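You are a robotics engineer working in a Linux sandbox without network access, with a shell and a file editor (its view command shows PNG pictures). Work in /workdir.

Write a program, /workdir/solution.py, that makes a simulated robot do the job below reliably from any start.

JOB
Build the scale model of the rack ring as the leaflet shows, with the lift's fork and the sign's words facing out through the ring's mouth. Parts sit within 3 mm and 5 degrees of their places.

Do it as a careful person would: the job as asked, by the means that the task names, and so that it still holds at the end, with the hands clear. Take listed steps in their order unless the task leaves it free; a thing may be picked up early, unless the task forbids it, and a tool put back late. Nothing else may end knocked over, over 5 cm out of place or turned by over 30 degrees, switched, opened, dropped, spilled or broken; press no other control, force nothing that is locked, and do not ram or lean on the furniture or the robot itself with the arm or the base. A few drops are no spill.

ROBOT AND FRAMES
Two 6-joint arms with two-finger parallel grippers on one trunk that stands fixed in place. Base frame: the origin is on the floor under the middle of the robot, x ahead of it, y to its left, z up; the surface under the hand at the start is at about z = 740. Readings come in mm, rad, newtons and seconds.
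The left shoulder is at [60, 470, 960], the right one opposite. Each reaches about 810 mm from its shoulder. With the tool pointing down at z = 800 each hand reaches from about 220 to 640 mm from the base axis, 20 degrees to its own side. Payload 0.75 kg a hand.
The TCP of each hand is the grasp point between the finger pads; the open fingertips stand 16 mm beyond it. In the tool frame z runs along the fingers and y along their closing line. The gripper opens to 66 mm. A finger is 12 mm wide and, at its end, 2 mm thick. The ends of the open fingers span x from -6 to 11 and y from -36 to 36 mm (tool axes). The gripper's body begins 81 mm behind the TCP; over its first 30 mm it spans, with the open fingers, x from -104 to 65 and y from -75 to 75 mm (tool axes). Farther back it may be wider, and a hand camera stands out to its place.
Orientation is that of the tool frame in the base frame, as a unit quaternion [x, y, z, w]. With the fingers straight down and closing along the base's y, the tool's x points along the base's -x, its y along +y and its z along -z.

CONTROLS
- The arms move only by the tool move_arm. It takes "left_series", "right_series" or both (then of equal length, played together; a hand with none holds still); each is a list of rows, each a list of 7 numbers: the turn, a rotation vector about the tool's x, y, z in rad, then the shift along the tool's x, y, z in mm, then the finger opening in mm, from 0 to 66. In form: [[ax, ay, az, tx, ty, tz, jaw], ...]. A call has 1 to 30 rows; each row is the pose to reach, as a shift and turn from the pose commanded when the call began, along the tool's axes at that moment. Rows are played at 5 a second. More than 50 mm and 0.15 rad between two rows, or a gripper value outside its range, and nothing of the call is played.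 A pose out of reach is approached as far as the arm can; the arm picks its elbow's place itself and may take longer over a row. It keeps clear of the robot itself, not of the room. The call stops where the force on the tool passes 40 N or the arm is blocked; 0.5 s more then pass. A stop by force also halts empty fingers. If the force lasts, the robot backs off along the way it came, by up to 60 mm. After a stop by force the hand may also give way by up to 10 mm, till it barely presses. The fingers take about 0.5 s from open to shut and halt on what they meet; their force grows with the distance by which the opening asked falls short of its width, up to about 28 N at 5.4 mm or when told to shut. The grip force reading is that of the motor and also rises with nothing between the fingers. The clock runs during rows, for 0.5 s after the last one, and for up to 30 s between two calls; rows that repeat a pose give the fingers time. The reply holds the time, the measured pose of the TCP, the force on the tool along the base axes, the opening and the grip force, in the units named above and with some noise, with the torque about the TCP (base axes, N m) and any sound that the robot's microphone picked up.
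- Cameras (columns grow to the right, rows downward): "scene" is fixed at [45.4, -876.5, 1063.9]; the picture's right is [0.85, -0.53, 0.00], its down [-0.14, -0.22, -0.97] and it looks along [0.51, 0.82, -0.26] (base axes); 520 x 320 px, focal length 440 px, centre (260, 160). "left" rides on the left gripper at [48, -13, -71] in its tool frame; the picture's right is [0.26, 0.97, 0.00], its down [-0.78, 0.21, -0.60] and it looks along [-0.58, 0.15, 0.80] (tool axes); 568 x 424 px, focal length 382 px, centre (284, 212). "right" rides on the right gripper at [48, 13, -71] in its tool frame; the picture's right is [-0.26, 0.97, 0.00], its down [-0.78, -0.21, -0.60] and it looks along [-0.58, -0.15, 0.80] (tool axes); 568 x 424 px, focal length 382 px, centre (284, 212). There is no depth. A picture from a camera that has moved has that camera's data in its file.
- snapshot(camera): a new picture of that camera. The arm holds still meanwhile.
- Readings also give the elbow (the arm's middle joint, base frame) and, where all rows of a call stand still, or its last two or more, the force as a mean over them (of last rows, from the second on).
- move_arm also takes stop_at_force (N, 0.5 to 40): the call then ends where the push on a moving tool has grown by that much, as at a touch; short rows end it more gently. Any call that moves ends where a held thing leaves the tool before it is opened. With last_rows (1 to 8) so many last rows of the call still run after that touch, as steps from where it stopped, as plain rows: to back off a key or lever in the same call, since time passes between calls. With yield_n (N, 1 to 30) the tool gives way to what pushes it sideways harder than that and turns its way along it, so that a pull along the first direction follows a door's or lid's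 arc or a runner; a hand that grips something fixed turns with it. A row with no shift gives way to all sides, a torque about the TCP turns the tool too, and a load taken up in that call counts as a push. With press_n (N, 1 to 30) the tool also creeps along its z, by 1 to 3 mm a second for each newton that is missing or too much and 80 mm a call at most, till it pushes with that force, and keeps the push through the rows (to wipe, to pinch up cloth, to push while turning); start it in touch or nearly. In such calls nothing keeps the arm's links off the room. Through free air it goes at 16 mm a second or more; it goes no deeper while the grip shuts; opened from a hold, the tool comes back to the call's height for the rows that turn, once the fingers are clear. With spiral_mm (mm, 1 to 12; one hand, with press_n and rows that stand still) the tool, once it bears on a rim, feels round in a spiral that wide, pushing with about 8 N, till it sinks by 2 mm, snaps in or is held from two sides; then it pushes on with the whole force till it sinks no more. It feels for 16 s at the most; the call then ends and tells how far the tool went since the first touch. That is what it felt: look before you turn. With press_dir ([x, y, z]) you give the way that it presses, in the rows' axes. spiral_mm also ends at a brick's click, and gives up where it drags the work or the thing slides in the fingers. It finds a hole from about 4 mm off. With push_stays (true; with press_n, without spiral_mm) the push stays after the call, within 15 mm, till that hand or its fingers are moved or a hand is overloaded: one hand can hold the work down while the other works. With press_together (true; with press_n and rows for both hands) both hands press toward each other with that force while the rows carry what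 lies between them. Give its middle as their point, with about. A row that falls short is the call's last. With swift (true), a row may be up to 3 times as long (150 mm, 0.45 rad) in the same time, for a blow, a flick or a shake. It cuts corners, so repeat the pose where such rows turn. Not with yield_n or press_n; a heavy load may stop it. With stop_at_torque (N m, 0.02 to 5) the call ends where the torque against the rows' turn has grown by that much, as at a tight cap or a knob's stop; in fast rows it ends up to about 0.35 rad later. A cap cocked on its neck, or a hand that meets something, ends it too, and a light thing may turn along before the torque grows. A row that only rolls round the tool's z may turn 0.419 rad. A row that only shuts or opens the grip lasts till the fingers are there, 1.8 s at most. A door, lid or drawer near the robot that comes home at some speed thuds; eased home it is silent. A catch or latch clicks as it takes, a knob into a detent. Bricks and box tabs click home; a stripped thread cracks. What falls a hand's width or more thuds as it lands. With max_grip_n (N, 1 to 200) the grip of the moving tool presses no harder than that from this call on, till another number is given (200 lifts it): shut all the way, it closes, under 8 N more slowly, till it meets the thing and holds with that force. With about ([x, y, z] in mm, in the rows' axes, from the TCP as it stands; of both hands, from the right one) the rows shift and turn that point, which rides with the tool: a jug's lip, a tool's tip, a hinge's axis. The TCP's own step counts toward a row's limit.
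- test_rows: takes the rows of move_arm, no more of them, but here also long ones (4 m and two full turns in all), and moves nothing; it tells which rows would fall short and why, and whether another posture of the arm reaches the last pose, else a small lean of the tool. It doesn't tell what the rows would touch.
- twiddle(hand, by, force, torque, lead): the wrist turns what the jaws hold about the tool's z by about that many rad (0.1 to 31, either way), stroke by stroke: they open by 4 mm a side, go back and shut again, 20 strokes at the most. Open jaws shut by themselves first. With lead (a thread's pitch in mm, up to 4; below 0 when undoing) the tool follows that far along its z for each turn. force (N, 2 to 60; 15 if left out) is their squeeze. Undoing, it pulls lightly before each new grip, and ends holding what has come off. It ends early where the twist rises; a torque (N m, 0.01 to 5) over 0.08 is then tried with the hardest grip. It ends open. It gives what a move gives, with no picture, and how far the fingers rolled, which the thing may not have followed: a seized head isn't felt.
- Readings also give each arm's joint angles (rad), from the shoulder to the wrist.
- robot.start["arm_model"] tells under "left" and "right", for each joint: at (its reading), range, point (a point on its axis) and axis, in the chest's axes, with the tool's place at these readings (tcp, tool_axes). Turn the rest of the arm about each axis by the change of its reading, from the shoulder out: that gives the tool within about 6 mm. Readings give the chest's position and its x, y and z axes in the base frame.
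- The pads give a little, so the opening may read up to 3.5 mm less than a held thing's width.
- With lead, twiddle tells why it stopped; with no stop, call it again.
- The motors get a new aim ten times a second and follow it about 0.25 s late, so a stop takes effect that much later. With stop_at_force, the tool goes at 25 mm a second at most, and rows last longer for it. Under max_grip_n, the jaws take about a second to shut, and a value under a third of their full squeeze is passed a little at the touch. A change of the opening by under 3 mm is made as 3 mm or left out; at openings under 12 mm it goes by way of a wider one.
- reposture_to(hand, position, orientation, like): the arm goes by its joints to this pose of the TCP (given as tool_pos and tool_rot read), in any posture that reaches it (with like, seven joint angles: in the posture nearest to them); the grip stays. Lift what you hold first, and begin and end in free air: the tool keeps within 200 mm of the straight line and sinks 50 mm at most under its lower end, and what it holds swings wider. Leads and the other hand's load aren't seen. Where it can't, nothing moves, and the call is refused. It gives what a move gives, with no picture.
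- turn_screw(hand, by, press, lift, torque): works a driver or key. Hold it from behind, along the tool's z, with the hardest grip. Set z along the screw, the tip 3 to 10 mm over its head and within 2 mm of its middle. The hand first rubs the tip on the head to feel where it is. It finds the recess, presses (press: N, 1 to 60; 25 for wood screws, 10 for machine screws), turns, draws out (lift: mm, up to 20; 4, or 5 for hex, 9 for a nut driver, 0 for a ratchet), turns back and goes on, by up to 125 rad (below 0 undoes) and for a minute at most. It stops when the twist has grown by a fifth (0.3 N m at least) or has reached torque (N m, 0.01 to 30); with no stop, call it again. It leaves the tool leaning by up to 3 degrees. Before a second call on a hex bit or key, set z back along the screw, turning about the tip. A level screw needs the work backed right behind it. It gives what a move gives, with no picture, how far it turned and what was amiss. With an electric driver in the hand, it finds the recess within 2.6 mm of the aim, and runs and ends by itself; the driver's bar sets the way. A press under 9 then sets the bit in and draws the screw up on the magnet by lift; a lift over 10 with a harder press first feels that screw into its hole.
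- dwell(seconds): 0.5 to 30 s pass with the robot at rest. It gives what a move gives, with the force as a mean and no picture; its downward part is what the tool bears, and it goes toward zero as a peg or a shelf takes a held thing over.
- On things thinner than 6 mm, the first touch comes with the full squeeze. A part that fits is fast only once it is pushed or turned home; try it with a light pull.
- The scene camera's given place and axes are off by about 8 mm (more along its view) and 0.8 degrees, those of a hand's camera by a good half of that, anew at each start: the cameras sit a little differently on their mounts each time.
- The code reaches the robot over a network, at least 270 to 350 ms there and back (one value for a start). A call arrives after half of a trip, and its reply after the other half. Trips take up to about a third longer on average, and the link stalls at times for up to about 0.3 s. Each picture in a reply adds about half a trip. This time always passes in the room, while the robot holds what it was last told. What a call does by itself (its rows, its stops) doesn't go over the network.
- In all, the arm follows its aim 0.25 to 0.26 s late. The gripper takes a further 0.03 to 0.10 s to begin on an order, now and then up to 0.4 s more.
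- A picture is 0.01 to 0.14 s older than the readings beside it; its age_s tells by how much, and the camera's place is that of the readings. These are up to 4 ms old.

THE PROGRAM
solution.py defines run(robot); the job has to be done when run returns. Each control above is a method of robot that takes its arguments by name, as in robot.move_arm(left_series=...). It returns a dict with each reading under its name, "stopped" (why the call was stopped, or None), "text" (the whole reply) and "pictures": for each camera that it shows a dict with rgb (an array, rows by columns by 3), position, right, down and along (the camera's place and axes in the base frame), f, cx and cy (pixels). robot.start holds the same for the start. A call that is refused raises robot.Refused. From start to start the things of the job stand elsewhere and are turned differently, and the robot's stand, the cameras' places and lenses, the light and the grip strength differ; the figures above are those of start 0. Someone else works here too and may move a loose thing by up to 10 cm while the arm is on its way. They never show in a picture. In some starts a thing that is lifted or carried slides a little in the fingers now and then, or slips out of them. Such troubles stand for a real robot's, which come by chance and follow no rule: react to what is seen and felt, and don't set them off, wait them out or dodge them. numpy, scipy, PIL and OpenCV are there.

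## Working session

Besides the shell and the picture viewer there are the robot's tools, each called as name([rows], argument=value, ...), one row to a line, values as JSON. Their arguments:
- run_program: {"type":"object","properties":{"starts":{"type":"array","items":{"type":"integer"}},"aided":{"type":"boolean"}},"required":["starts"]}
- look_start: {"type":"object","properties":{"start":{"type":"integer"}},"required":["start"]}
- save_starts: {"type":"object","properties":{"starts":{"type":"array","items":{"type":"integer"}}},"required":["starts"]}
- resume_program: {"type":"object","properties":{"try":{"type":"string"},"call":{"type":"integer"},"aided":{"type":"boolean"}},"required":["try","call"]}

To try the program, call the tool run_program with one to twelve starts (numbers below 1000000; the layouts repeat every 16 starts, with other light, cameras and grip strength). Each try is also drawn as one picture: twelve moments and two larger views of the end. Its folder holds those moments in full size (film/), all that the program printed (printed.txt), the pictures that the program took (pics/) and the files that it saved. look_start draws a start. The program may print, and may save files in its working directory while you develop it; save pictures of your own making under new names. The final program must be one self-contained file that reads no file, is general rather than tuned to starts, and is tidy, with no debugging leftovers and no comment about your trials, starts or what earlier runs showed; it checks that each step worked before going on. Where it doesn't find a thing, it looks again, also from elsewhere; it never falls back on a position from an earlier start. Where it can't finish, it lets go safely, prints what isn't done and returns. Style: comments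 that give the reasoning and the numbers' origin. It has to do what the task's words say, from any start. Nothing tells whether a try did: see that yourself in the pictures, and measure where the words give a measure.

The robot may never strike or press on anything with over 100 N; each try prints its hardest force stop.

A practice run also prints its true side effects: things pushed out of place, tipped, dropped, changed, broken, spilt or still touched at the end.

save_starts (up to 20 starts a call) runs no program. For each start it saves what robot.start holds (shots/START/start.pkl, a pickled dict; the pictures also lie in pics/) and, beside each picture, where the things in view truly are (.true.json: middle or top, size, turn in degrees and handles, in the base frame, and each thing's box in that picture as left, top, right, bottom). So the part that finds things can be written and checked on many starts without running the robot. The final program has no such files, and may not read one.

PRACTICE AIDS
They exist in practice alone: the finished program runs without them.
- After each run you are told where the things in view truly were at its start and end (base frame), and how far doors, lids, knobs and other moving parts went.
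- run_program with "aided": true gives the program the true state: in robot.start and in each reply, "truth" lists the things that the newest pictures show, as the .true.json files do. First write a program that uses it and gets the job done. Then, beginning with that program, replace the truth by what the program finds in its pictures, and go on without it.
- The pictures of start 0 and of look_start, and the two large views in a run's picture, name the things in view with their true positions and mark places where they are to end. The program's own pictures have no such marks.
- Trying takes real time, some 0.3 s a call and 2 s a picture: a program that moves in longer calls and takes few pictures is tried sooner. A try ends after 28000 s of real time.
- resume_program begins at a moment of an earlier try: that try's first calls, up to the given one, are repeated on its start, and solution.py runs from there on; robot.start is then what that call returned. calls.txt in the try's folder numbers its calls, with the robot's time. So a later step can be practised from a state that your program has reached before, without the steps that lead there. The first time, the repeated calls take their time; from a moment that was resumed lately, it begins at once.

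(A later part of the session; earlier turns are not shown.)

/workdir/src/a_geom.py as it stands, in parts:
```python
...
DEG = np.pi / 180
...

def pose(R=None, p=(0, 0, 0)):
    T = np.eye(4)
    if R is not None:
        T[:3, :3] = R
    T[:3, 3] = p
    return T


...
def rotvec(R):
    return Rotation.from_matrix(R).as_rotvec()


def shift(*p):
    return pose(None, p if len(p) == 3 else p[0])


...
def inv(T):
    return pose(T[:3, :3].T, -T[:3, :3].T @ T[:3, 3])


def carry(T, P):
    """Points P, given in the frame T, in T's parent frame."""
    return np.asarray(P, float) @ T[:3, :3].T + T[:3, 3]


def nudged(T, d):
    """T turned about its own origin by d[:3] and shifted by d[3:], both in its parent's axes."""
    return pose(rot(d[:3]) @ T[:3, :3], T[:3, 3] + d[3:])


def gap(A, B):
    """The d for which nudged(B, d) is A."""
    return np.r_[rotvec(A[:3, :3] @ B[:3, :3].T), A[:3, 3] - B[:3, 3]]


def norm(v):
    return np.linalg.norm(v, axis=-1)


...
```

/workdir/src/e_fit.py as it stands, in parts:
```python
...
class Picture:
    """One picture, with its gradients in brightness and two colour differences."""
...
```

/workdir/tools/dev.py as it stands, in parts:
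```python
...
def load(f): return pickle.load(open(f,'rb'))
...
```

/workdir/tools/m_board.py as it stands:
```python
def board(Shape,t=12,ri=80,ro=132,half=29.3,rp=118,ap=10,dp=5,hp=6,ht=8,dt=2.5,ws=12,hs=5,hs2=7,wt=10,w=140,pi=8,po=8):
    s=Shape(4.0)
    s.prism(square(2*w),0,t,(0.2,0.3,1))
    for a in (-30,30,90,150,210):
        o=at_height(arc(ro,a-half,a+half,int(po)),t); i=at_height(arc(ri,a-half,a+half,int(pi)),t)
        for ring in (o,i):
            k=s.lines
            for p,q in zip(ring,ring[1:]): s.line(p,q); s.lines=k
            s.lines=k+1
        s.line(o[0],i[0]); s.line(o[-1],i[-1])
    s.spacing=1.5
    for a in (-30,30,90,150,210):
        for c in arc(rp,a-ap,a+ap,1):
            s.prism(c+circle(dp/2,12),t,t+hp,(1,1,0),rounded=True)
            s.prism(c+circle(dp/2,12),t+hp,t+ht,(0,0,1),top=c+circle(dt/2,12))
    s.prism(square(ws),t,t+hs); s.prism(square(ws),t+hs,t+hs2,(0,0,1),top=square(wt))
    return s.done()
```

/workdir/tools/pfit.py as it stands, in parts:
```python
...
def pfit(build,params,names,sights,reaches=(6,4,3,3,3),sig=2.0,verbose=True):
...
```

View /workdir/view/a.png

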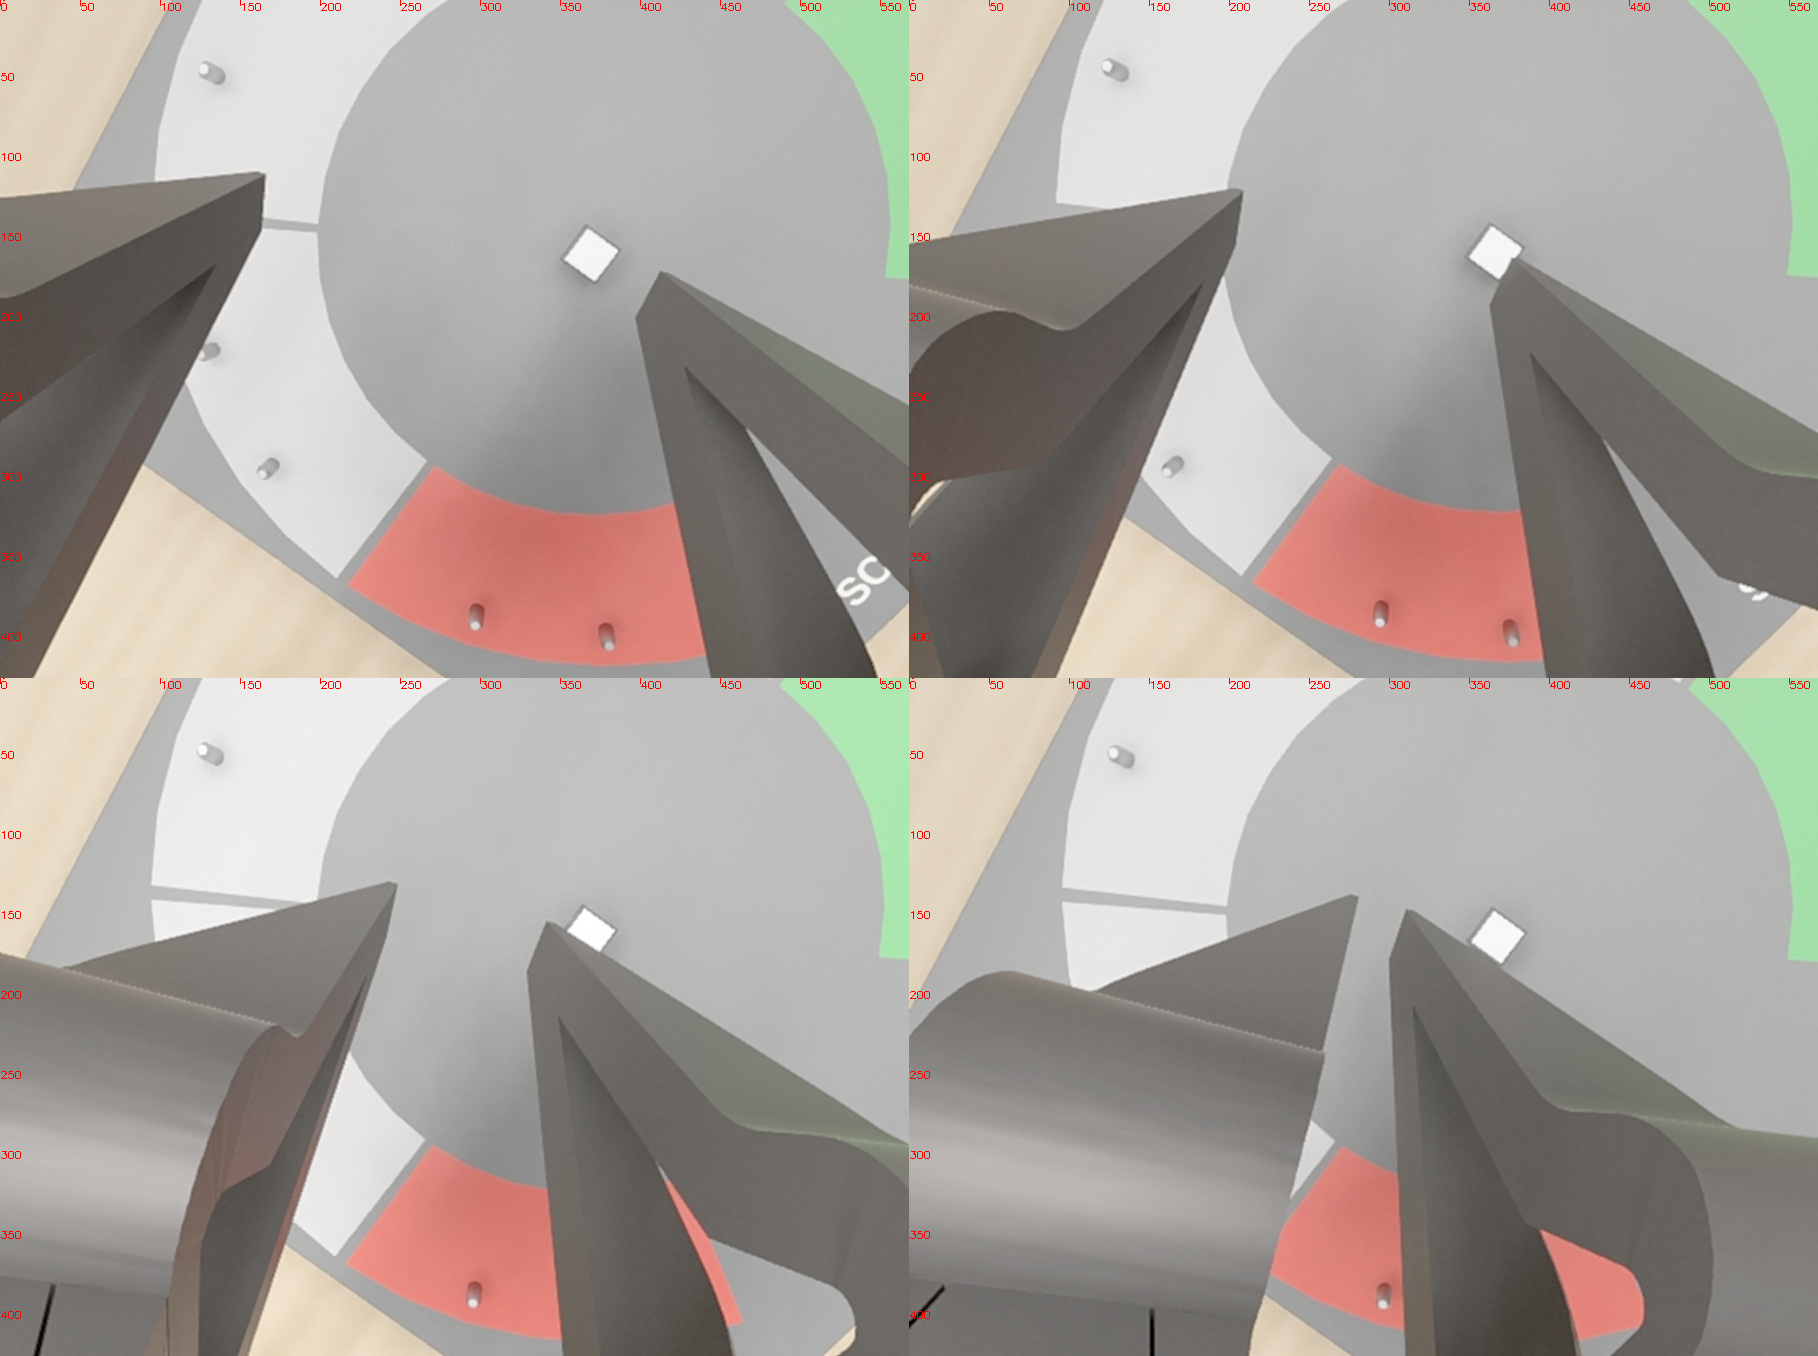

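View /workdir/view/b.png

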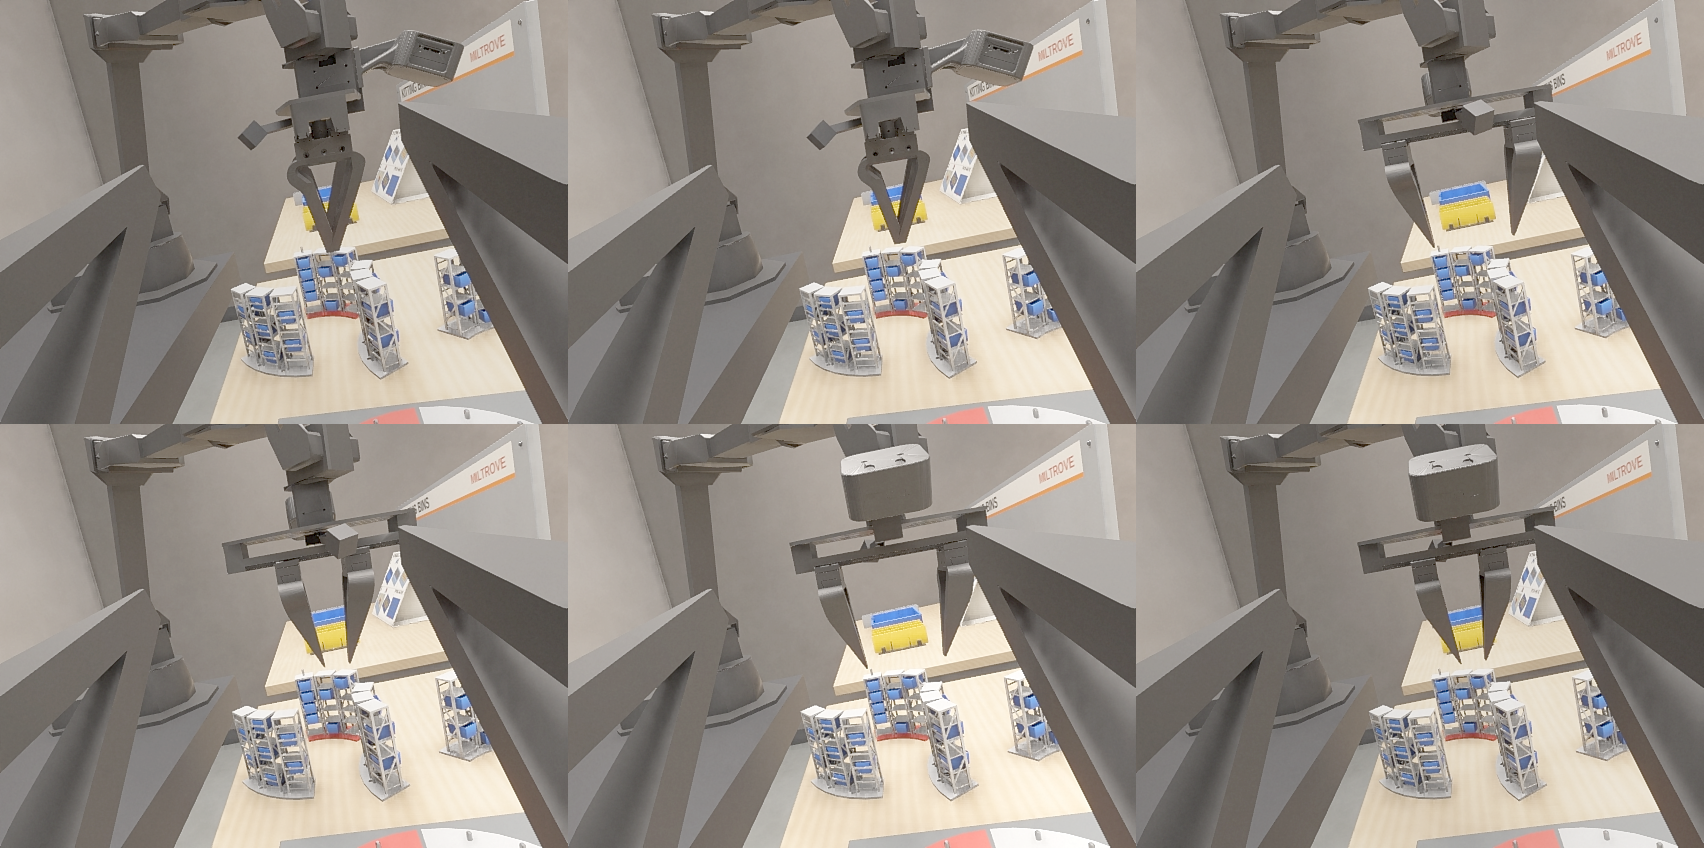

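```bash
cd /workdir; python - <<'E'
import pickle,json
for s in range(16):
    d=pickle.load(open(f'shots/{s}/start.pkl','rb'))
    print(s,d['chest position'],[round(x,4) for x in d['chest axes'][0]],d['left_tool_pos'],d['right_tool_pos'],{k:(round(v['f'],1),v['cx'],v['cy']) for k,v in d['pictures'].items()})
print(d.keys()); print(json.dumps(d['arm_model'])[:1800])
E
cat tools/errfit.py; sed -n 1,12p runs/006_start6/calls.txt | cut -c1-300
```

```text
0 [0.1, -0.1, 959.9] [1.0, -0.0002, 0.0] [338.9, 98.6, 975.6] [330.0, -257.2, 1028.6] {'scene': (439.6, 260.0, 160.0), 'right': (381.9, 284.0, 212.0), 'left': (381.9, 284.0, 212.0)}
1 [0.0, 0.0, 960.0] [1.0, -0.0002, 0.0] [338.1, 102.0, 1004.9] [370.8, -191.0, 1001.5] {'scene': (439.6, 260.0, 160.0), 'right': (381.9, 284.0, 212.0), 'left': (381.9, 284.0, 212.0)}
2 [-0.2, -0.0, 960.0] [1.0, -0.0002, 0.0] [323.1, 144.4, 1046.4] [348.9, -230.0, 1047.7] {'scene': (439.6, 260.0, 160.0), 'right': (381.9, 284.0, 212.0), 'left': (381.9, 284.0, 212.0)}
3 [-0.1, -0.2, 960.0] [1.0, -0.0002, 0.0] [322.8, 145.0, 1001.9] [341.1, -88.0, 1016.2] {'scene': (439.6, 260.0, 160.0), 'right': (381.9, 284.0, 212.0), 'left': (381.9, 284.0, 212.0)}
4 [-0.0, 0.1, 960.0] [1.0, -0.0002, 0.0] [286.9, -21.5, 947.3] [382.5, -385.8, 1077.2] {'scene': (439.6, 260.0, 160.0), 'right': (381.9, 284.0, 212.0), 'left': (381.9, 284.0, 212.0)}
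5 [0.0, -0.1, 960.0] [1.0, 0.0, 0.0] [287.1, 31.0, 1060.2] [446.6, -317.1, 981.6] {'scene': (416.6, 260.0, 160.0), 'right': (381.9, 284.0, 212.0), 'left': (381.9, 284.0, 212.0)}
6 [-0.2, 0.3, 960.2] [1.0, 0.0, 0.0] [326.8, 135.4, 1018.0] [274.9, -87.9, 1050.9] {'scene': (359.4, 260.0, 160.0), 'right': (381.9, 284.0, 212.0), 'left': (381.9, 284.0, 212.0)}
7 [0.0, 0.0, 959.9] [1.0, -0.0002, 0.0] [345.5, 74.6, 1035.6] [354.1, -221.8, 1043.9] {'scene': (439.6, 260.0, 160.0), 'right': (381.9, 284.0, 212.0), 'left': (381.9, 284.0, 212.0)}
8 [-0.1, 0.2, 960.1] [1.0, 0.0, 0.0] [277.0, 85.5, 1062.8] [408.7, -309.2, 1050.4] {'scene': (439.6, 260.0, 160.0), 'right': (381.9, 284.0, 212.0), 'left': (381.9, 284.0, 212.0)}
9 [-0.0, -0.0, 960.2] [1.0, -0.0002, 0.0] [336.7, 107.3, 1018.7] [401.7, -285.7, 1028.4] {'scene': (406.6, 260.0, 160.0), 'right': (381.9, 284.0, 212.0), 'left': (381.9, 284.0, 212.0)}
10 [-0.1, 0.0, 959.9] [1.0, 0.0, 0.0] [340.7, 93.0, 990.0] [415.0, -248.0, 1023.8] {'scene': (369.5, 260.0, 160.0), 'right': (381.9, 284.0, 212.0), 'left': (381.9, 284.0, 212.0)}
11 [0.1, -0.0, 960.0] [1.0, -0.0002, 0.0] [328.1, 131.0, 1047.9] [362.3, -206.2, 982.8] {'scene': (439.6, 260.0, 160.0), 'right': (381.9, 284.0, 212.0), 'left': (381.9, 284.0, 212.0)}
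12 [0.1, -0.2, 959.9] [1.0, -0.0002, 0.0] [352.0, 2.9, 982.2] [443.1, -330.6, 970.7] {'scene': (427.0, 260.0, 160.0), 'right': (381.9, 284.0, 212.0), 'left': (381.9, 284.0, 212.0)}
13 [0.0, 0.2, 959.9] [1.0, -0.0002, 0.0] [327.8, 131.4, 986.3] [362.9, -204.9, 997.3] {'scene': (439.6, 260.0, 160.0), 'right': (381.9, 284.0, 212.0), 'left': (381.9, 284.0, 212.0)}
14 [0.1, -0.1, 960.1] [1.0, 0.0, 0.0] [351.7, 28.6, 1016.5] [426.2, -333.5, 1037.0] {'scene': (439.6, 260.0, 160.0), 'right': (381.9, 284.0, 212.0), 'left': (381.9, 284.0, 212.0)}
15 [-0.1, 0.0, 960.1] [1.0, 0.0, 0.0] [433.8, 271.7, 1010.5] [340.7, -86.0, 972.8] {'scene': (439.6, 260.0, 160.0), 'right': (381.9, 284.0, 212.0), 'left': (381.9, 284.0, 212.0)}
dict_keys(['stopped', 'text', 'clock', 'left_tool_pos', 'left_tool_rot', 'left_contact_force', 'left_ft_torque', 'left_width', 'left_finger_force', 'left_joint angles', 'left_elbow', 'right_tool_pos', 'right_tool_rot', 'right_contact_force', 'right_ft_torque', 'right_width', 'right_finger_force', 'right_joint angles', 'right_elbow', 'chest position', 'chest axes', 'pictures', 'arm_model'])
{"left": {"at": [0.48712, 0.23719, 0.0, 1.42541, 0.00105, 1.49889, 0.48189], "range": [[-3.05433, 3.05433], [-1.81514, 1.22173], [0.0, 0.0], [0.03491, 3.10669], [-3.05433, 3.05433], [-1.8326, 2.19911], [-3.05433, 3.05433]], "point": [[60.0, 470.0, -48.0], [60.0, 470.0, 0.0], [60.0, 470.0, 0.0], [173.4, 409.9, 277.6], [349.4, 316.7, 259.3], [437.4, 270.1, 250.1], [435.5, 270.9, 145.4]], "axis": [[0.0, 0.0, -1.0], [0.4681, 0.8837, 0.0], [0.0, 0.0, 0.0], [0.4681, 0.8837, 0.0], [-0.88, 0.4661, 0.0916], [0.468, 0.8837, -0.0011], [0.018, -0.0083, 0.9998]], "slides": [false, false, false, false, false, false, false], "tcp": [433.9, 271.7, 50.4], "tool_axes": [[-0.9998, 0.0043, 0.0172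], [0.0044, 1.0, 0.0083], [-0.0172, 0.0083, -0.9998]]}, "right": {"at": [0.93899, 0.44209, 0.0, 1.24023, 0.00087, 1.48248, 0.93201], "range": [[-3.05433, 3.05433], [-1.81514, 1.22173], [0.0, 0.0], [0.03491, 3.10669], [-3.05433, 3.05433], [-1.8326, 2.19911], [-3.05433, 3.05433]], "point": [[60.0, -470.0, -48.1], [60.0, -470.0, 0.0], [60.0, -470.0, 0.0], [167.6, -323.0, 245.7], [285.0, -162.6, 223.5], [343.7, -82.4, 212.3], [342.2, -84.3, 107.6]], "axis": [[0.0, 0.0, 1.0], [-0.807, 0.5906, 0.0], [0.0, 0.0, 0.0], [-0.807, 0.5906, 0.0], [0.5869, 0.802, -0.1112], [-0.8069, 0.5907, 0.0009], [-0.0144, -0.0181, -0.9997]], "slides": [false, false, false, false, false, false, false], "tcp": [340.9, -86.0, 12.6], "tool_axes": [[-0.9999, -0.006, 0.0137], [-0.0062, 0.9998, -0.018], [-0.0136, -0.0181, -0.9997]]}}
exec(open('/workdir/tools/dev.py').read())
from scipy.optimize import least_squares
sys.path.insert(0,'/workdir/tools'); import kin
def frames(side,q):
    g=kin.SG[side]; R=kin.rz(g*q[0]); o=kin.SH[side]; ax=[g*Z,R[:,1]]; pts=[o,o]
    R=R@kin.ry(q[1]); o=o+R@[59.55,0,300]; ax.append(R[:,1]); pts.append(o)
    R=R@kin.ry(q[2]-np.pi/2); o=o+R[:,0]*300; ax.append(g*R[:,0]); pts.append(o)
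    R=R@kin.rx(g*q[3]); ax.append(R[:,1]); pts.append(o)
    R=R@kin.ry(q[4]); ax.append(g*R[:,0]); pts.append(o)
    R=R@kin.rx(g*q[5])
    return np.array(ax),np.array(pts),pose(R@kin.T0,o+R[:,0]*199.7)
def grav(side,q):
    ax,pts,T=frames(side,q)
    ms=[(0.8,(pts[1]*0.3+pts[2]*0.7),1),(0.32,pts[2]+0.35*(pts[3]-pts[2]),2),(0.41,pts[2]+0.8*(pts[3]-pts[2]),3),(0.12,carry(T,[0,0,-155]),4),(0.6,carry(T,[-12,0,-95]),5)]
    return np.array([sum(m*9.81*np.cross(c-pts[j],-Z)@ax[j] for m,c,k in ms if k>=j)/1000 for j in range(6)])
def qof(o):
    s=o['side']; Tr=pose(Rotation.from_quat(o['read'][s+'_tool_rot']).as_matrix(),o['read'][s+'_tool_pos'])
    return np.array(o['read'][s+'_joint angles'])[[0,1,3,4,5,6]]
1 1.9 s reposture_to
2 4.1 s reposture_to
3 9.9 s move_arm
4 10.3 s snapshot
5 15.3 s move_arm
6 15.7 s snapshot
7 19.2 s move_arm
8 19.5 s snapshot
9 23.5 s move_arm
10 23.8 s snapshot
11 31.0 s move_arm
12 32.2 s move_arm
```

```bash
cd /workdir; python - <<'E'
import pickle,glob,numpy as np
fs=sorted(glob.glob('runs/006_start6/v_l*step*.pkl'))
for f in fs[:3]:
    d=pickle.load(open(f,'rb')); r=d['read']
    print({k:v for k,v in r.items() if k.startswith('left')}, d['position'],d['right'],d.get('age_s'))
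print(d.keys())
d=pickle.load(open('shots/3/start.pkl','rb')); print(d['text'])
E
```

```text
{'left_tool_pos': [426.3, 39.6, 834.0], 'left_tool_rot': [0.768, -0.597, 0.232, 0.027], 'left_contact_force': [-0.7, 0.1, -2.9], 'left_ft_torque': [0.01, -0.12, -0.08], 'left_width': 66.0, 'left_finger_force': 0.1, 'left_joint angles': [0.883, 0.613, 0.0, 1.518, -0.094, 0.543, 2.77], 'left_elbow': [199.8, 299.0, 1170.9], "left joints allow a turn about the tool's z of": [5.76, -0.175]} [423.3  22.5 918.1] [-0.8525 -0.5068 -0.1283] 0.041
{'left_tool_pos': [427.1, 39.4, 834.7], 'left_tool_rot': [0.768, -0.596, 0.232, 0.027], 'left_contact_force': [0.3, -0.3, -3.1], 'left_ft_torque': [-0.03, -0.07, -0.04], 'left_width': 66.0, 'left_finger_force': 0.0, 'left_joint angles': [0.881, 0.611, 0.0, 1.518, -0.093, 0.543, 2.77], 'left_elbow': [200.9, 299.1, 1170.9], "left joints allow a turn about the tool's z of": [5.76, -0.175]} [423.8  22.6 919.1] [-0.8516 -0.5085 -0.1275] 0.038
{'left_tool_pos': [429.1, 38.2, 837.2], 'left_tool_rot': [0.769, -0.594, 0.234, 0.028], 'left_contact_force': [-1.2, 0.6, -2.1], 'left_ft_torque': [-0.04, -0.05, 0.0], 'left_width': 66.0, 'left_finger_force': 0.1, 'left_joint angles': [0.88, 0.611, 0.0, 1.511, -0.089, 0.546, 2.77], 'left_elbow': [201.0, 300.0, 1172.0], "left joints allow a turn about the tool's z of": [5.76, -0.175]} [425.8  22.1 921.5] [-0.8498 -0.5119 -0.1261] 0.024
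dict_keys(['position', 'right', 'down', 'along', 'f', 'cx', 'cy', 'age_s', 'rgb', 'truth', 'read', 'cmd', 'side', 'tag'])
clock: 0.0
left_tool_pos: [322.8, 145.0, 1001.9]
left_tool_rot: [0.002, 1.0, 0.009, -0.007]
left_contact_force: [0.1, -0.2, -0.6]
left_ft_torque: [0.02, -0.01, 0.02]
left_width: 65.9
left_finger_force: 0.1
left_joint angles: [0.89, 0.223, 0.0, 1.471, 0.0, 1.468, 0.887]
left_elbow: [139.1, 373.2, 1239.1]
right_tool_pos: [341.1, -88.0, 1016.2]
right_tool_rot: [-0.003, 1.0, -0.01, -0.007]
right_contact_force: [-0.3, 0.6, -0.4]
right_ft_torque: [0.01, 0.0, 0.0]
right_width: 65.9
right_finger_force: 0.2
right_joint angles: [0.935, 0.429, 0.0, 1.115, 0.002, 1.621, 0.93]
right_elbow: [166.0, -325.8, 1208.1]
chest position: [-0.1, -0.2, 960.0]
chest axes: [[1.0, -0.0002, 0.0], [0.0002, 1.0, 0.0], [0.0, 0.0, 1.0]]
```

```bash
cd /workdir; cat > src/b_kin.py <<'E'
# ======================================================================================
# Kinematics of the arms, for many postures at once (lengths as in robot.start["arm_model"])
# ======================================================================================

SHOULDER = {"left": np.array([60, 470, 960.0]), "right": np.array([60, -470, 960.0])}
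SENSE = {"left": -1, "right": 1}  # the left arm counts its three roll joints the other way
UPPER_ARM, FOREARM, WRIST_TO_TCP = np.array([59.55, 0, 300]), 300.0, 199.7
FLANGE_TO_TOOL = np.array([[0, 0, 1], [0, 1, 0], [-1, 0, 0.0]])
# The joint ranges, drawn in so that sag and offsets never push a command past a limit. Elbow and
# wrist pitch also keep away from the stretched postures, where small tool moves need large turns.
LOW = np.array([-2.9, -1.6, 0.5, -2.85, 0.25, -2.88])
HIGH = np.array([2.9, 1.12, 2.7, 2.85, 2.03, 2.88])


def spin(axis, angle):
    R = np.zeros(np.shape(angle) + (3, 3))
    i, j = (axis + 1) % 3, (axis + 2) % 3
    R[..., axis, axis] = 1
    R[..., i, i] = R[..., j, j] = np.cos(angle)
    R[..., j, i] = np.sin(angle)
    R[..., i, j] = -R[..., j, i]
    return R


def links(side, q):
    """Each joint's axis, a point on it, and the tool's pose."""
    g, q = SENSE[side], np.asarray(q, float)
    base = spin(2, g * q[..., 0])
    upper = base @ spin(1, q[..., 1])
    fore = upper @ spin(1, q[..., 2] - np.pi / 2)
    rolled = fore @ spin(0, g * q[..., 3])
    hand = rolled @ spin(1, q[..., 4]) @ spin(0, g * q[..., 5])
    elbow = SHOULDER[side] + upper @ UPPER_ARM
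    wrist = elbow + FOREARM * fore[..., 0]
    shoulder = np.broadcast_to(SHOULDER[side], elbow.shape)
    axes = [g * base[..., 2], base[..., 1], base[..., 1], g * fore[..., 0], rolled[..., 1], g * hand[..., 0]]
    return (np.stack(axes, -2), np.stack([shoulder, shoulder, elbow, wrist, wrist, wrist], -2),
            pose(hand @ FLANGE_TO_TOOL, wrist + WRIST_TO_TCP * hand[..., 0]))


def forward(side, q):
    return links(side, q)[2]


def jacobian(side, q):
    """The tool's turn and shift (as in nudged) per rad of each joint."""
    axes, points, T = links(side, q)
    return np.c_[axes, np.cross(axes, T[:3, 3] - points)].T


def wrist_of(T):
    return T[..., :3, 3] - WRIST_TO_TCP * T[..., :3, 2]


def inverse(side, T):
    """Joint angles for tool poses, elbow up and wrist not flipped; nan where they are too far."""
    g, w = SENSE[side], wrist_of(T) - SHOULDER[side]
    upper, crook = norm(UPPER_ARM), np.arctan2(UPPER_ARM[0], UPPER_ARM[2])
    bend = (norm(w) ** 2 - upper ** 2 - FOREARM ** 2) / (2 * upper * FOREARM)
    bend = np.arccos(np.where(np.abs(bend) <= 1, bend, np.nan))
    heading = np.arctan2(w[..., 1], w[..., 0])
    lean = np.arctan2(norm(w[..., :2]), w[..., 2]) - np.arctan2(FOREARM * np.sin(bend), upper + FOREARM * np.cos(bend))
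    M = (spin(2, heading) @ spin(1, lean + bend - np.pi / 2)).swapaxes(-1, -2) @ T[..., :3, :3] @ FLANGE_TO_TOOL.T
    return np.stack([g * heading, lean - crook, bend + crook, g * np.arctan2(M[..., 1, 0], -M[..., 2, 0]),
                     np.arccos(M[..., 0, 0].clip(-1, 1)), g * np.arctan2(M[..., 0, 1], M[..., 0, 2])], -1)


def slack(q):
    """How far (rad) postures are from the nearest joint limit; negative beyond it."""
    return np.nan_to_num(np.minimum(q - LOW, HIGH - q).min(-1), nan=-1.0)


def joints_read(side, reply):
    """The joint angles, sharpened by the tool's and elbow's positions, which have finer digits."""
    coarse = np.array(reply[side + "_joint angles"])[[0, 1, 3, 4, 5, 6]]
    axes, points, T = links(side, coarse)
    read = pose(Rotation.from_quat(reply[side + "_tool_rot"]).as_matrix(), reply[side + "_tool_pos"])
    elbow = np.cross(axes, points[2] - points).T * [1, 1, 0, 0, 0, 0]
    A = np.vstack([np.eye(6), jacobian(side, coarse), elbow])
    b = np.r_[np.zeros(6), gap(read, T), reply[side + "_elbow"] - points[2]]
    noise = np.repeat([4e-4, 4e-4, 8e-4, 0.1, 0.2], 3)
    return coarse + np.linalg.lstsq(A / noise[:, None], b / noise, rcond=None)[0]


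E
python - <<'E'
import re
s=open('/workdir/src/a_geom.py').read()
s=s.replace('''def pose(R=None, p=(0, 0, 0)):
    T = np.eye(4)
    if R is not None:
        T[:3, :3] = R
    T[:3, 3] = p
    return T
''','''def pose(R=np.eye(3), p=(0, 0, 0)):
    T = np.zeros(np.broadcast_shapes(np.shape(R)[:-2], np.shape(p)[:-1]) + (4, 4))
    T[..., :3, :3], T[..., :3, 3], T[..., 3, 3] = R, p, 1
    return T
''').replace('''    return pose(None, p if len(p) == 3 else p[0])''','''    return pose(p=p if len(p) == 3 else p[0])''').replace('''    return pose(T[:3, :3].T, -T[:3, :3].T @ T[:3, 3])''','''    back = T[..., :3, :3].swapaxes(-1, -2)
    return pose(back, -(back @ T[..., :3, 3:])[..., 0])''').replace('''    """Points P, given in the frame T, in T's parent frame."""
    return np.asarray(P, float) @ T[:3, :3].T + T[:3, 3]''','''    """Points P, given in the frame T (or in each of several frames), in T's parent frame."""
    return np.asarray(P, float) @ T[..., :3, :3].swapaxes(-1, -2) + (T[:, None, :3, 3] if T.ndim == 3 else T[:3, 3])''')
open('/workdir/src/a_geom.py','w').write(s)
E
python - <<'E'
exec(open('/workdir/tools/dev.py').read())
np.set_printoptions(precision=3)
for side in ('left','right'):
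    M=[];E=[]
    for s in range(16):
        d=load(f'shots/{s}/start.pkl'); q=joints_read(side,d); T=forward(side,q)
        m=inv(T)@Picture(d['pictures'][side]).given; M.append(np.r_[rotvec(m[:3,:3])/DEG,m[:3,3]])
        E.append(np.r_[T[:3,3]-d[side+'_tool_pos'],links(side,q)[1][2]-d[side+'_elbow'],1000*(q-np.array(d['arm_model'][side]['at'])[[0,1,3,4,5,6]]),np.abs(inverse(side,T)-q).max()])
    print(side,np.mean(M,0),np.std(M,0)); print(np.mean(E,0),np.std(E,0))
    M=[]
    for f in sorted(glob.glob(f'runs/006_start6/v_{side[0]}*cal*.pkl')):
        d=load(f); q=joints_read(side,d['read']); T=forward(side,q)
        m=inv(T)@Picture(d).given; M.append(np.r_[rotvec(m[:3,:3])/DEG,m[:3,3]])
    print(side,np.mean(M,0),np.std(M,0))
E
```

```text
left [-31.19  -24.019  72.42   48.133 -12.726 -69.671] [0.057 0.057 0.05  0.892 0.67  0.782]
[-0.01   0.023  0.026 -0.053 -0.004 -0.063 -0.064  0.076 -0.161 -0.007  0.099  0.149  0.   ] [0.074 0.088 0.066 0.319 0.286 0.298 0.183 0.298 0.449 0.411 0.329 0.519 0.   ]
left [-31.181 -24.007  72.484  47.964 -12.875 -70.422] [0.077 0.064 0.069 0.712 0.657 0.484]
right [-25.701 -33.411 100.838  48.033  12.818 -70.957] [0.057 0.065 0.067 0.344 0.327 0.147]
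[-0.026  0.026  0.012  0.024  0.137 -0.081 -0.142 -0.128  0.147 -0.023 -0.288  0.143  0.   ] [0.059 0.065 0.07  0.375 0.236 0.282 0.356 0.266 0.387 0.524 0.332 0.4   0.   ]
right [-25.714 -33.413 100.908  48.075  12.815 -70.88 ] [0.072 0.055 0.108 0.362 0.305 0.202]
```

```bash
cd /workdir; python - <<'E'
exec(open('/workdir/tools/dev.py').read())
np.set_printoptions(precision=2)
for side in ('left',):
    for s in range(16):
        d=load(f'shots/{s}/start.pkl'); q=joints_read(side,d); T=forward(side,q)
        m=inv(T)@Picture(d['pictures'][side]).given
        q2=joints_read('right',d); m2=inv(forward('right',q2))@Picture(d['pictures']['right']).given
        print(s,m[:3,3],m2[:3,3],q)
    for f in sorted(glob.glob(f'runs/006_start6/v_{side[0]}*.pkl'))[:44]:
        d=load(f); q=joints_read(side,d['read']); T=forward(side,q); G=Picture(d).given
        m=inv(T)@G; print(f[-20:],m[:3,3],T[:3,:3]@(m[:3,3]-[48.05,-12.8,-70.9]),q)
E
```

```text
0 [ 48.9  -13.02 -70.17] [ 48.09  13.12 -70.78] [ 0.93  0.4   1.3  -0.    1.47  0.92]
1 [ 48.87 -12.45 -69.73] [ 47.86  13.11 -71.21] [0.92 0.38 1.23 0.   1.55 0.92]
2 [ 49.16 -13.5  -69.79] [ 48.17  13.31 -71.07] [0.89 0.22 1.33 0.   1.61 0.89]
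3 [ 47.83 -13.82 -70.11] [ 48.71  12.69 -70.86] [0.89 0.22 1.47 0.   1.47 0.89]
4 [ 48.41 -11.42 -69.69] [ 47.52  12.36 -70.96] [1.14 0.74 0.82 0.   1.61 1.13]
5 [ 47.02 -13.08 -69.86] [ 48.41  12.76 -70.97] [1.09 0.55 0.76 0.   1.85 1.09]
6 [ 48.83 -12.39 -69.59] [ 47.64  12.96 -71.18] [0.9  0.25 1.38 0.   1.53 0.89]
7 [ 48.83 -13.47 -70.07] [ 48.07  13.18 -71.1 ] [0.95 0.5  0.94 0.   1.73 0.94]
8 [ 47.13 -12.81 -69.74] [ 48.11  12.2  -70.76] [ 1.06  0.31  1.15 -0.    1.71  1.05]
9 [ 49.38 -13.07 -69.69] [ 47.9   13.13 -70.74] [ 0.92  0.36  1.22 -0.    1.59  0.92]
10 [ 48.67 -13.54 -69.71] [ 48.56  13.02 -70.88] [0.93 0.42 1.22 0.   1.52 0.93]
11 [ 47.74 -12.02 -70.19] [ 47.79  12.71 -71.04] [0.9  0.27 1.26 0.   1.64 0.89]
12 [ 46.66 -12.78 -69.77] [ 48.29  12.38 -70.79] [1.01 0.84 0.52 0.   1.81 1.  ]
13 [ 48.72 -11.89 -69.89] [ 47.56  12.64 -71.05] [0.9  0.28 1.45 0.   1.44 0.9 ]
14 [ 46.85 -11.92 -66.73] [ 47.64  13.04 -70.85] [0.99 0.72 0.62 0.   1.83 0.98]
15 [ 47.13 -12.42 -70.  ] [ 48.19  12.49 -71.08] [0.49 0.24 1.43 0.   1.5  0.48]
_l000_cal_168_51.pkl [ 47.17 -13.18 -71.29] [-0.72  0.29 -0.69] [ 1.61  0.5   1.9  -1.23  1.35 -0.71]
_l001_cal_130_46.pkl [ 49.05 -13.39 -70.15] [-0.96  0.37 -0.92] [ 0.93  0.06  1.98  0.08  0.89 -0.13]
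_l002_cal_112_38.pkl [ 48.03 -13.75 -70.48] [-0.45  0.26 -0.89] [ 0.93  0.42  1.95 -0.93  0.32 -0.34]
v_l003_cal_81_86.pkl [ 46.94 -12.3  -70.8 ] [-1.02  0.09 -0.67] [ 1.06  0.35  1.65 -0.46  0.78 -2.38]
_l004_cal_161_64.pkl [ 48.76 -11.95 -70.31] [-0.86  0.51 -0.76] [1.02 0.13 1.71 0.28 1.05 1.04]
v_l005_cal_68_65.pkl [ 47.93 -11.99 -70.56] [-0.81  0.03 -0.37] [0.43 0.54 1.36 1.01 1.23 1.3 ]
_l006_cal_169_57.pkl [ 47.07 -12.23 -71.47] [-1.01  0.25 -0.72] [ 1.3   0.52  1.8  -1.55  0.81 -1.44]
_l007_cal_149_75.pkl [ 48.15 -12.25 -70.17] [-0.43  0.19 -0.79] [0.75 0.87 0.93 0.49 1.29 0.88]
v_l008_cal_61_66.pkl [ 46.51 -12.52 -70.9 ] [-1.18  0.63 -0.81] [0.59 0.48 1.42 0.59 0.75 2.61]
v_l009_cal_88_65.pkl [ 47.98 -13.59 -70.02] [-0.61  0.43 -0.92] [ 0.8   0.88  0.47 -0.16  1.77 -1.32]
_l010_cal_176_52.pkl [ 47.07 -13.01 -71.45] [-0.85  0.4  -0.66] [ 1.62  0.55  1.81 -1.26  1.36 -1.01]
_l011_cal_179_77.pkl [ 47.73 -11.95 -71.16] [-0.89  0.23 -0.22] [ 1.03  0.34  1.46 -0.16  0.74  2.8 ]
v_l012_cal_94_52.pkl [ 48.45 -13.36 -70.12] [-0.45  0.42 -0.84] [ 0.8   0.71  1.27  0.08  1.09 -1.02]
_l013_cal_154_66.pkl [ 48.73 -13.35 -69.91] [-0.74  0.68 -0.87] [ 0.94  0.83  0.81 -0.19  1.7  -0.24]
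_l014_cal_104_59.pkl [ 48.42 -12.72 -70.3 ] [-0.52  0.03 -0.48] [0.6  1.05 0.64 0.57 1.6  0.07]
_l015_cal_109_52.pkl [ 47.69 -13.77 -70.41] [-0.71  0.17 -0.89] [ 0.92  0.13  1.96 -0.42  0.73 -0.98]
v_l016_cal_86_43.pkl [ 47.59 -14.07 -70.23] [-0.88  0.32 -1.18] [ 0.74  0.31  1.98  0.2   0.38 -1.87]
_l017_cal_150_57.pkl [ 49.07 -13.05 -70.42] [-1.06 -0.01 -0.43] [0.89 0.68 1.34 0.24 0.97 0.43]
v_l018_cal_77_57.pkl [ 48.79 -12.57 -70.08] [-0.76  0.53 -0.64] [ 0.46  0.69  1.04  0.5   1.86 -0.4 ]
v_l019_cal_79_86.pkl [ 47.87 -11.86 -70.18] [-0.84  0.23 -0.81] [0.63 0.5  1.5  0.67 1.07 1.3 ]
v_l020_cal_76_71.pkl [ 47.67 -13.36 -70.49] [-0.48  0.32 -0.54] [ 1.    0.75  1.1  -0.31  1.22 -1.49]
_l021_cal_100_50.pkl [ 48.47 -11.69 -70.5 ] [-0.93  0.36 -0.77] [ 0.13  0.23  2.01  1.    1.44 -0.07]
v_l022_cal_64_68.pkl [ 48.59 -12.77 -69.58] [-0.82  0.61 -1.  ] [ 0.6   1.05  0.79  0.23  1.79 -0.57]
v_l023_cal_83_68.pkl [ 46.9  -13.36 -70.42] [-0.71  0.41 -1.09] [ 0.95  0.63  1.66 -0.62  0.4  -1.74]
_l024_cal_101_69.pkl [ 48.71 -13.   -69.56] [-0.97  0.42 -1.08] [ 0.62  0.81  1.21  0.22  1.41 -0.43]
_l025_cal_147_69.pkl [ 48.74 -12.52 -70.09] [-0.75  0.38 -0.72] [0.8  0.91 1.01 0.29 1.29 0.36]
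v_l026_cal_87_69.pkl [ 47.76 -13.68 -70.02] [-0.76  0.41 -0.94] [ 0.8   0.65  1.54 -0.26  0.99 -1.23]
_l027_cal_115_65.pkl [ 47.15 -13.23 -70.73] [-0.61  0.22 -0.78] [ 1.06  0.65  1.72 -1.16  0.54 -0.98]
art6/v_l028_step.pkl [ 47.31 -12.14 -70.74] [-0.7   0.43 -0.59] [ 0.88  0.61  1.52 -0.09  0.54  2.77]
art6/v_l029_step.pkl [ 47.5  -11.95 -70.95] [-0.91  0.27 -0.37] [ 0.88  0.61  1.52 -0.09  0.54  2.77]
art6/v_l030_step.pkl [ 47.31 -12.09 -70.66] [-0.71  0.38 -0.67] [ 0.88  0.61  1.51 -0.09  0.55  2.77]
art6/v_l031_step.pkl [ 47.37 -12.08 -70.73] [-0.74  0.34 -0.59] [ 0.88  0.61  1.5  -0.09  0.55  2.77]
art6/v_l032_step.pkl [ 47.56 -11.91 -70.49] [-0.78  0.04 -0.77] [ 0.88  0.61  1.5  -0.09  0.55  2.77]
art6/v_l033_step.pkl [ 47.45 -12.1  -70.64] [-0.67  0.24 -0.63] [ 0.87  0.61  1.5  -0.08  0.55  2.76]
art6/v_l034_step.pkl [ 47.41 -12.11 -70.58] [-0.65  0.27 -0.7 ] [ 0.87  0.61  1.5  -0.08  0.55  2.76]
art6/v_l035_step.pkl [ 47.46 -12.09 -70.57] [-0.66  0.21 -0.7 ] [ 0.87  0.61  1.49 -0.08  0.55  2.76]
art6/v_l036_step.pkl [ 47.42 -12.   -70.64] [-0.77  0.24 -0.67] [ 0.87  0.61  1.49 -0.08  0.55  2.76]
art6/v_l037_step.pkl [ 47.24 -12.14 -70.59] [-0.65  0.42 -0.76] [ 0.87  0.61  1.49 -0.08  0.55  2.76]
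art6/v_l038_step.pkl [ 47.21 -12.11 -70.62] [-0.7   0.45 -0.75] [ 0.87  0.61  1.49 -0.08  0.55  2.76]
art6/v_l039_step.pkl [ 47.26 -11.97 -70.52] [-0.78  0.33 -0.86] [ 0.87  0.61  1.49 -0.08  0.55  2.76]
art6/v_l040_step.pkl [ 47.21 -12.02 -70.54] [-0.75  0.4  -0.85] [ 0.87  0.61  1.49 -0.08  0.55  2.76]
art6/v_l041_step.pkl [ 46.98 -12.2  -70.4 ] [-0.58  0.61 -1.02] [ 0.87  0.61  1.49 -0.08  0.55  2.76]
art6/v_l042_step.pkl [ 47.37 -11.63 -70.28] [-1.    0.06 -1.11] [ 0.87  0.61  1.49 -0.08  0.55  2.76]
art6/v_l043_step.pkl [ 47.43 -12.03 -70.34] [-0.64  0.14 -0.93] [ 0.87  0.61  1.5  -0.09  0.55  2.76]
```

```bash
cd /workdir; cat > tools/cal2.py <<'E'
exec(open('/workdir/tools/dev.py').read()); exec(open('/workdir/tools/pfit.py').read()); exec(open('/workdir/tools/m_board.py').read())
from scipy.optimize import least_squares
M0={'left':pose(rot(np.array([-31.19,-24.02,72.45])*DEG),(48.05,-12.8,-70.9)),'right':pose(rot(np.array([-25.71,-33.41,100.87])*DEG),(48.05,12.8,-70.9))}
cal=[c for c in load('data/cal6.pkl') if c['tag'].startswith('cal') and c['q'][1]>0.5]
cal=[c for c in cal if not (c['side']=='right' and int(c['f'].split('v_r')[1][:3])>=23)]
def model(x,c,src):
    k=0 if c['side']=='left' else 1; p=x[6+18*k:24+18*k]
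    q=c['qr'] if src=='read' else inverse(c['side'],c['given']@inv(M0[c['side']]))
    T=forward(c['side'],q+p[:6]); T=nudged(shift(SHOULDER[c['side']]),p[12:])@shift(-SHOULDER[c['side']])@T
    return T@nudged(M0[c['side']],p[6:12])
for c in cal: c['qr']=joints_read(c['side'],c['read'])
def solve(src,base,cal):
    pri=np.r_[1e-4,1e-4,0.02,5,5,5,np.tile(np.r_[[0.05]*5,1e-4,0.03,0.03,0.1,5,5,5,[base*2e-3]*3,[base]*3],2)]
    def res(x,raw=False):
        out=[]
        for c in cal:
            C=nudged(c['B'],x[:6])@inv(c['B'])@c['C']; r=gap(C,model(x,c,src))
            L=np.linalg.cholesky(np.linalg.inv(c['cov']+np.diag([7e-4**2]*3+[0.2**2]*3))).T
            out.append(r if raw else L@r)
        return np.array(out) if raw else np.r_[np.ravel(out),x/pri]
    s=least_squares(res,np.zeros(42),x_scale=pri,loss='soft_l1')
    r=res(s.x,True); print(src,base,'cost',round(s.cost,1),'med',np.median(np.abs(r),0)*np.r_[[1/DEG]*3,1,1,1]*1.48)
    u=np.r_[[1/DEG]*3,1,1,1]
    print('  board',s.x[:6]*u)
    for k in (0,1): p=s.x[6+18*k:24+18*k]; print('  ',p[:6]/DEG,p[6:12]*u,p[12:]*u)
    return s.x
if __name__=='__main__':
    for src in ('read','given'):
        for base in (1e-3,2): x=solve(src,base,cal)
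    x=solve('read',1e-3,cal)
    pickle.dump({s:nudged(M0[s],x[12+18*k:18+18*k]) for k,s in enumerate(('left','right'))},open('data/mount6.pkl','wb'))
E
python tools/cal2.py
```

```text
read 0.001 cost 155.6 med [0.09 0.09 0.07 0.42 0.52 0.28]
  board [ 0.    0.    0.75 -2.75 -0.1  -0.5 ]
   [-0.58  0.09 -0.24  0.97  1.69  0.  ] [-0.07  0.6   0.58  1.68 -1.36 -3.68] [-0. -0.  0.  0. -0. -0.]
   [ 1.7   0.31 -0.29 -4.2  -0.24 -0.  ] [ 0.21 -0.03 -2.43  0.54  1.07 -1.13] [-0. -0.  0. -0.  0.  0.]
read 2 cost 137.3 med [0.06 0.07 0.05 0.36 0.43 0.19]
  board [ 0.   -0.    0.67 -2.07 -0.37  0.4 ]
   [-0.69  0.19 -0.17  0.95  1.7   0.  ] [-0.16  0.58  0.74  2.01 -1.36 -4.39] [-0.19 -0.04  0.    0.37 -1.32 -0.1 ]
   [ 1.54  0.07 -0.14 -4.19 -0.21 -0.  ] [ 0.22 -0.04 -2.49  0.71  0.99 -1.59] [-0.08  0.06  0.01 -0.06  1.43  0.04]
given 0.001 cost 108.3 med [0.06 0.06 0.05 0.33 0.48 0.23]
  board [ 0.    0.    0.75 -3.06  0.83 -0.66]
   [-0.68  0.06 -0.23  0.99  1.71  0.  ] [-0.1   0.58  0.63  1.72 -1.38 -4.04] [-0. -0.  0.  0. -0.  0.]
   [ 1.81  0.31 -0.3  -4.23 -0.26 -0.  ] [ 0.19 -0.02 -2.34  0.31  1.27 -0.8 ] [-0.  0.  0. -0.  0. -0.]
given 2 cost 88.4 med [0.03 0.05 0.03 0.19 0.47 0.24]
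  board [ 0.   -0.    0.67 -2.54 -0.07  0.12]
   [-0.7   0.17 -0.2   0.99  1.71  0.  ] [-0.14  0.57  0.71  1.93 -1.34 -4.41] [-0.1  -0.08  0.    0.55 -1.27  0.4 ]
   [ 1.61 -0.2  -0.07 -4.24 -0.21 -0.  ] [ 0.22 -0.03 -2.45  0.55  1.2  -1.34] [-0.2   0.22  0.01 -0.17  1.29 -0.42]
read 0.001 cost 155.6 med [0.09 0.09 0.07 0.42 0.52 0.28]
  board [ 0.    0.    0.75 -2.75 -0.1  -0.5 ]
   [-0.58  0.09 -0.24  0.97  1.69  0.  ] [-0.07  0.6   0.58  1.68 -1.36 -3.68] [-0. -0.  0.  0. -0. -0.]
   [ 1.7   0.31 -0.29 -4.2  -0.24 -0.  ] [ 0.21 -0.03 -2.43  0.54  1.07 -1.13] [-0. -0.  0. -0.  0.  0.]
```

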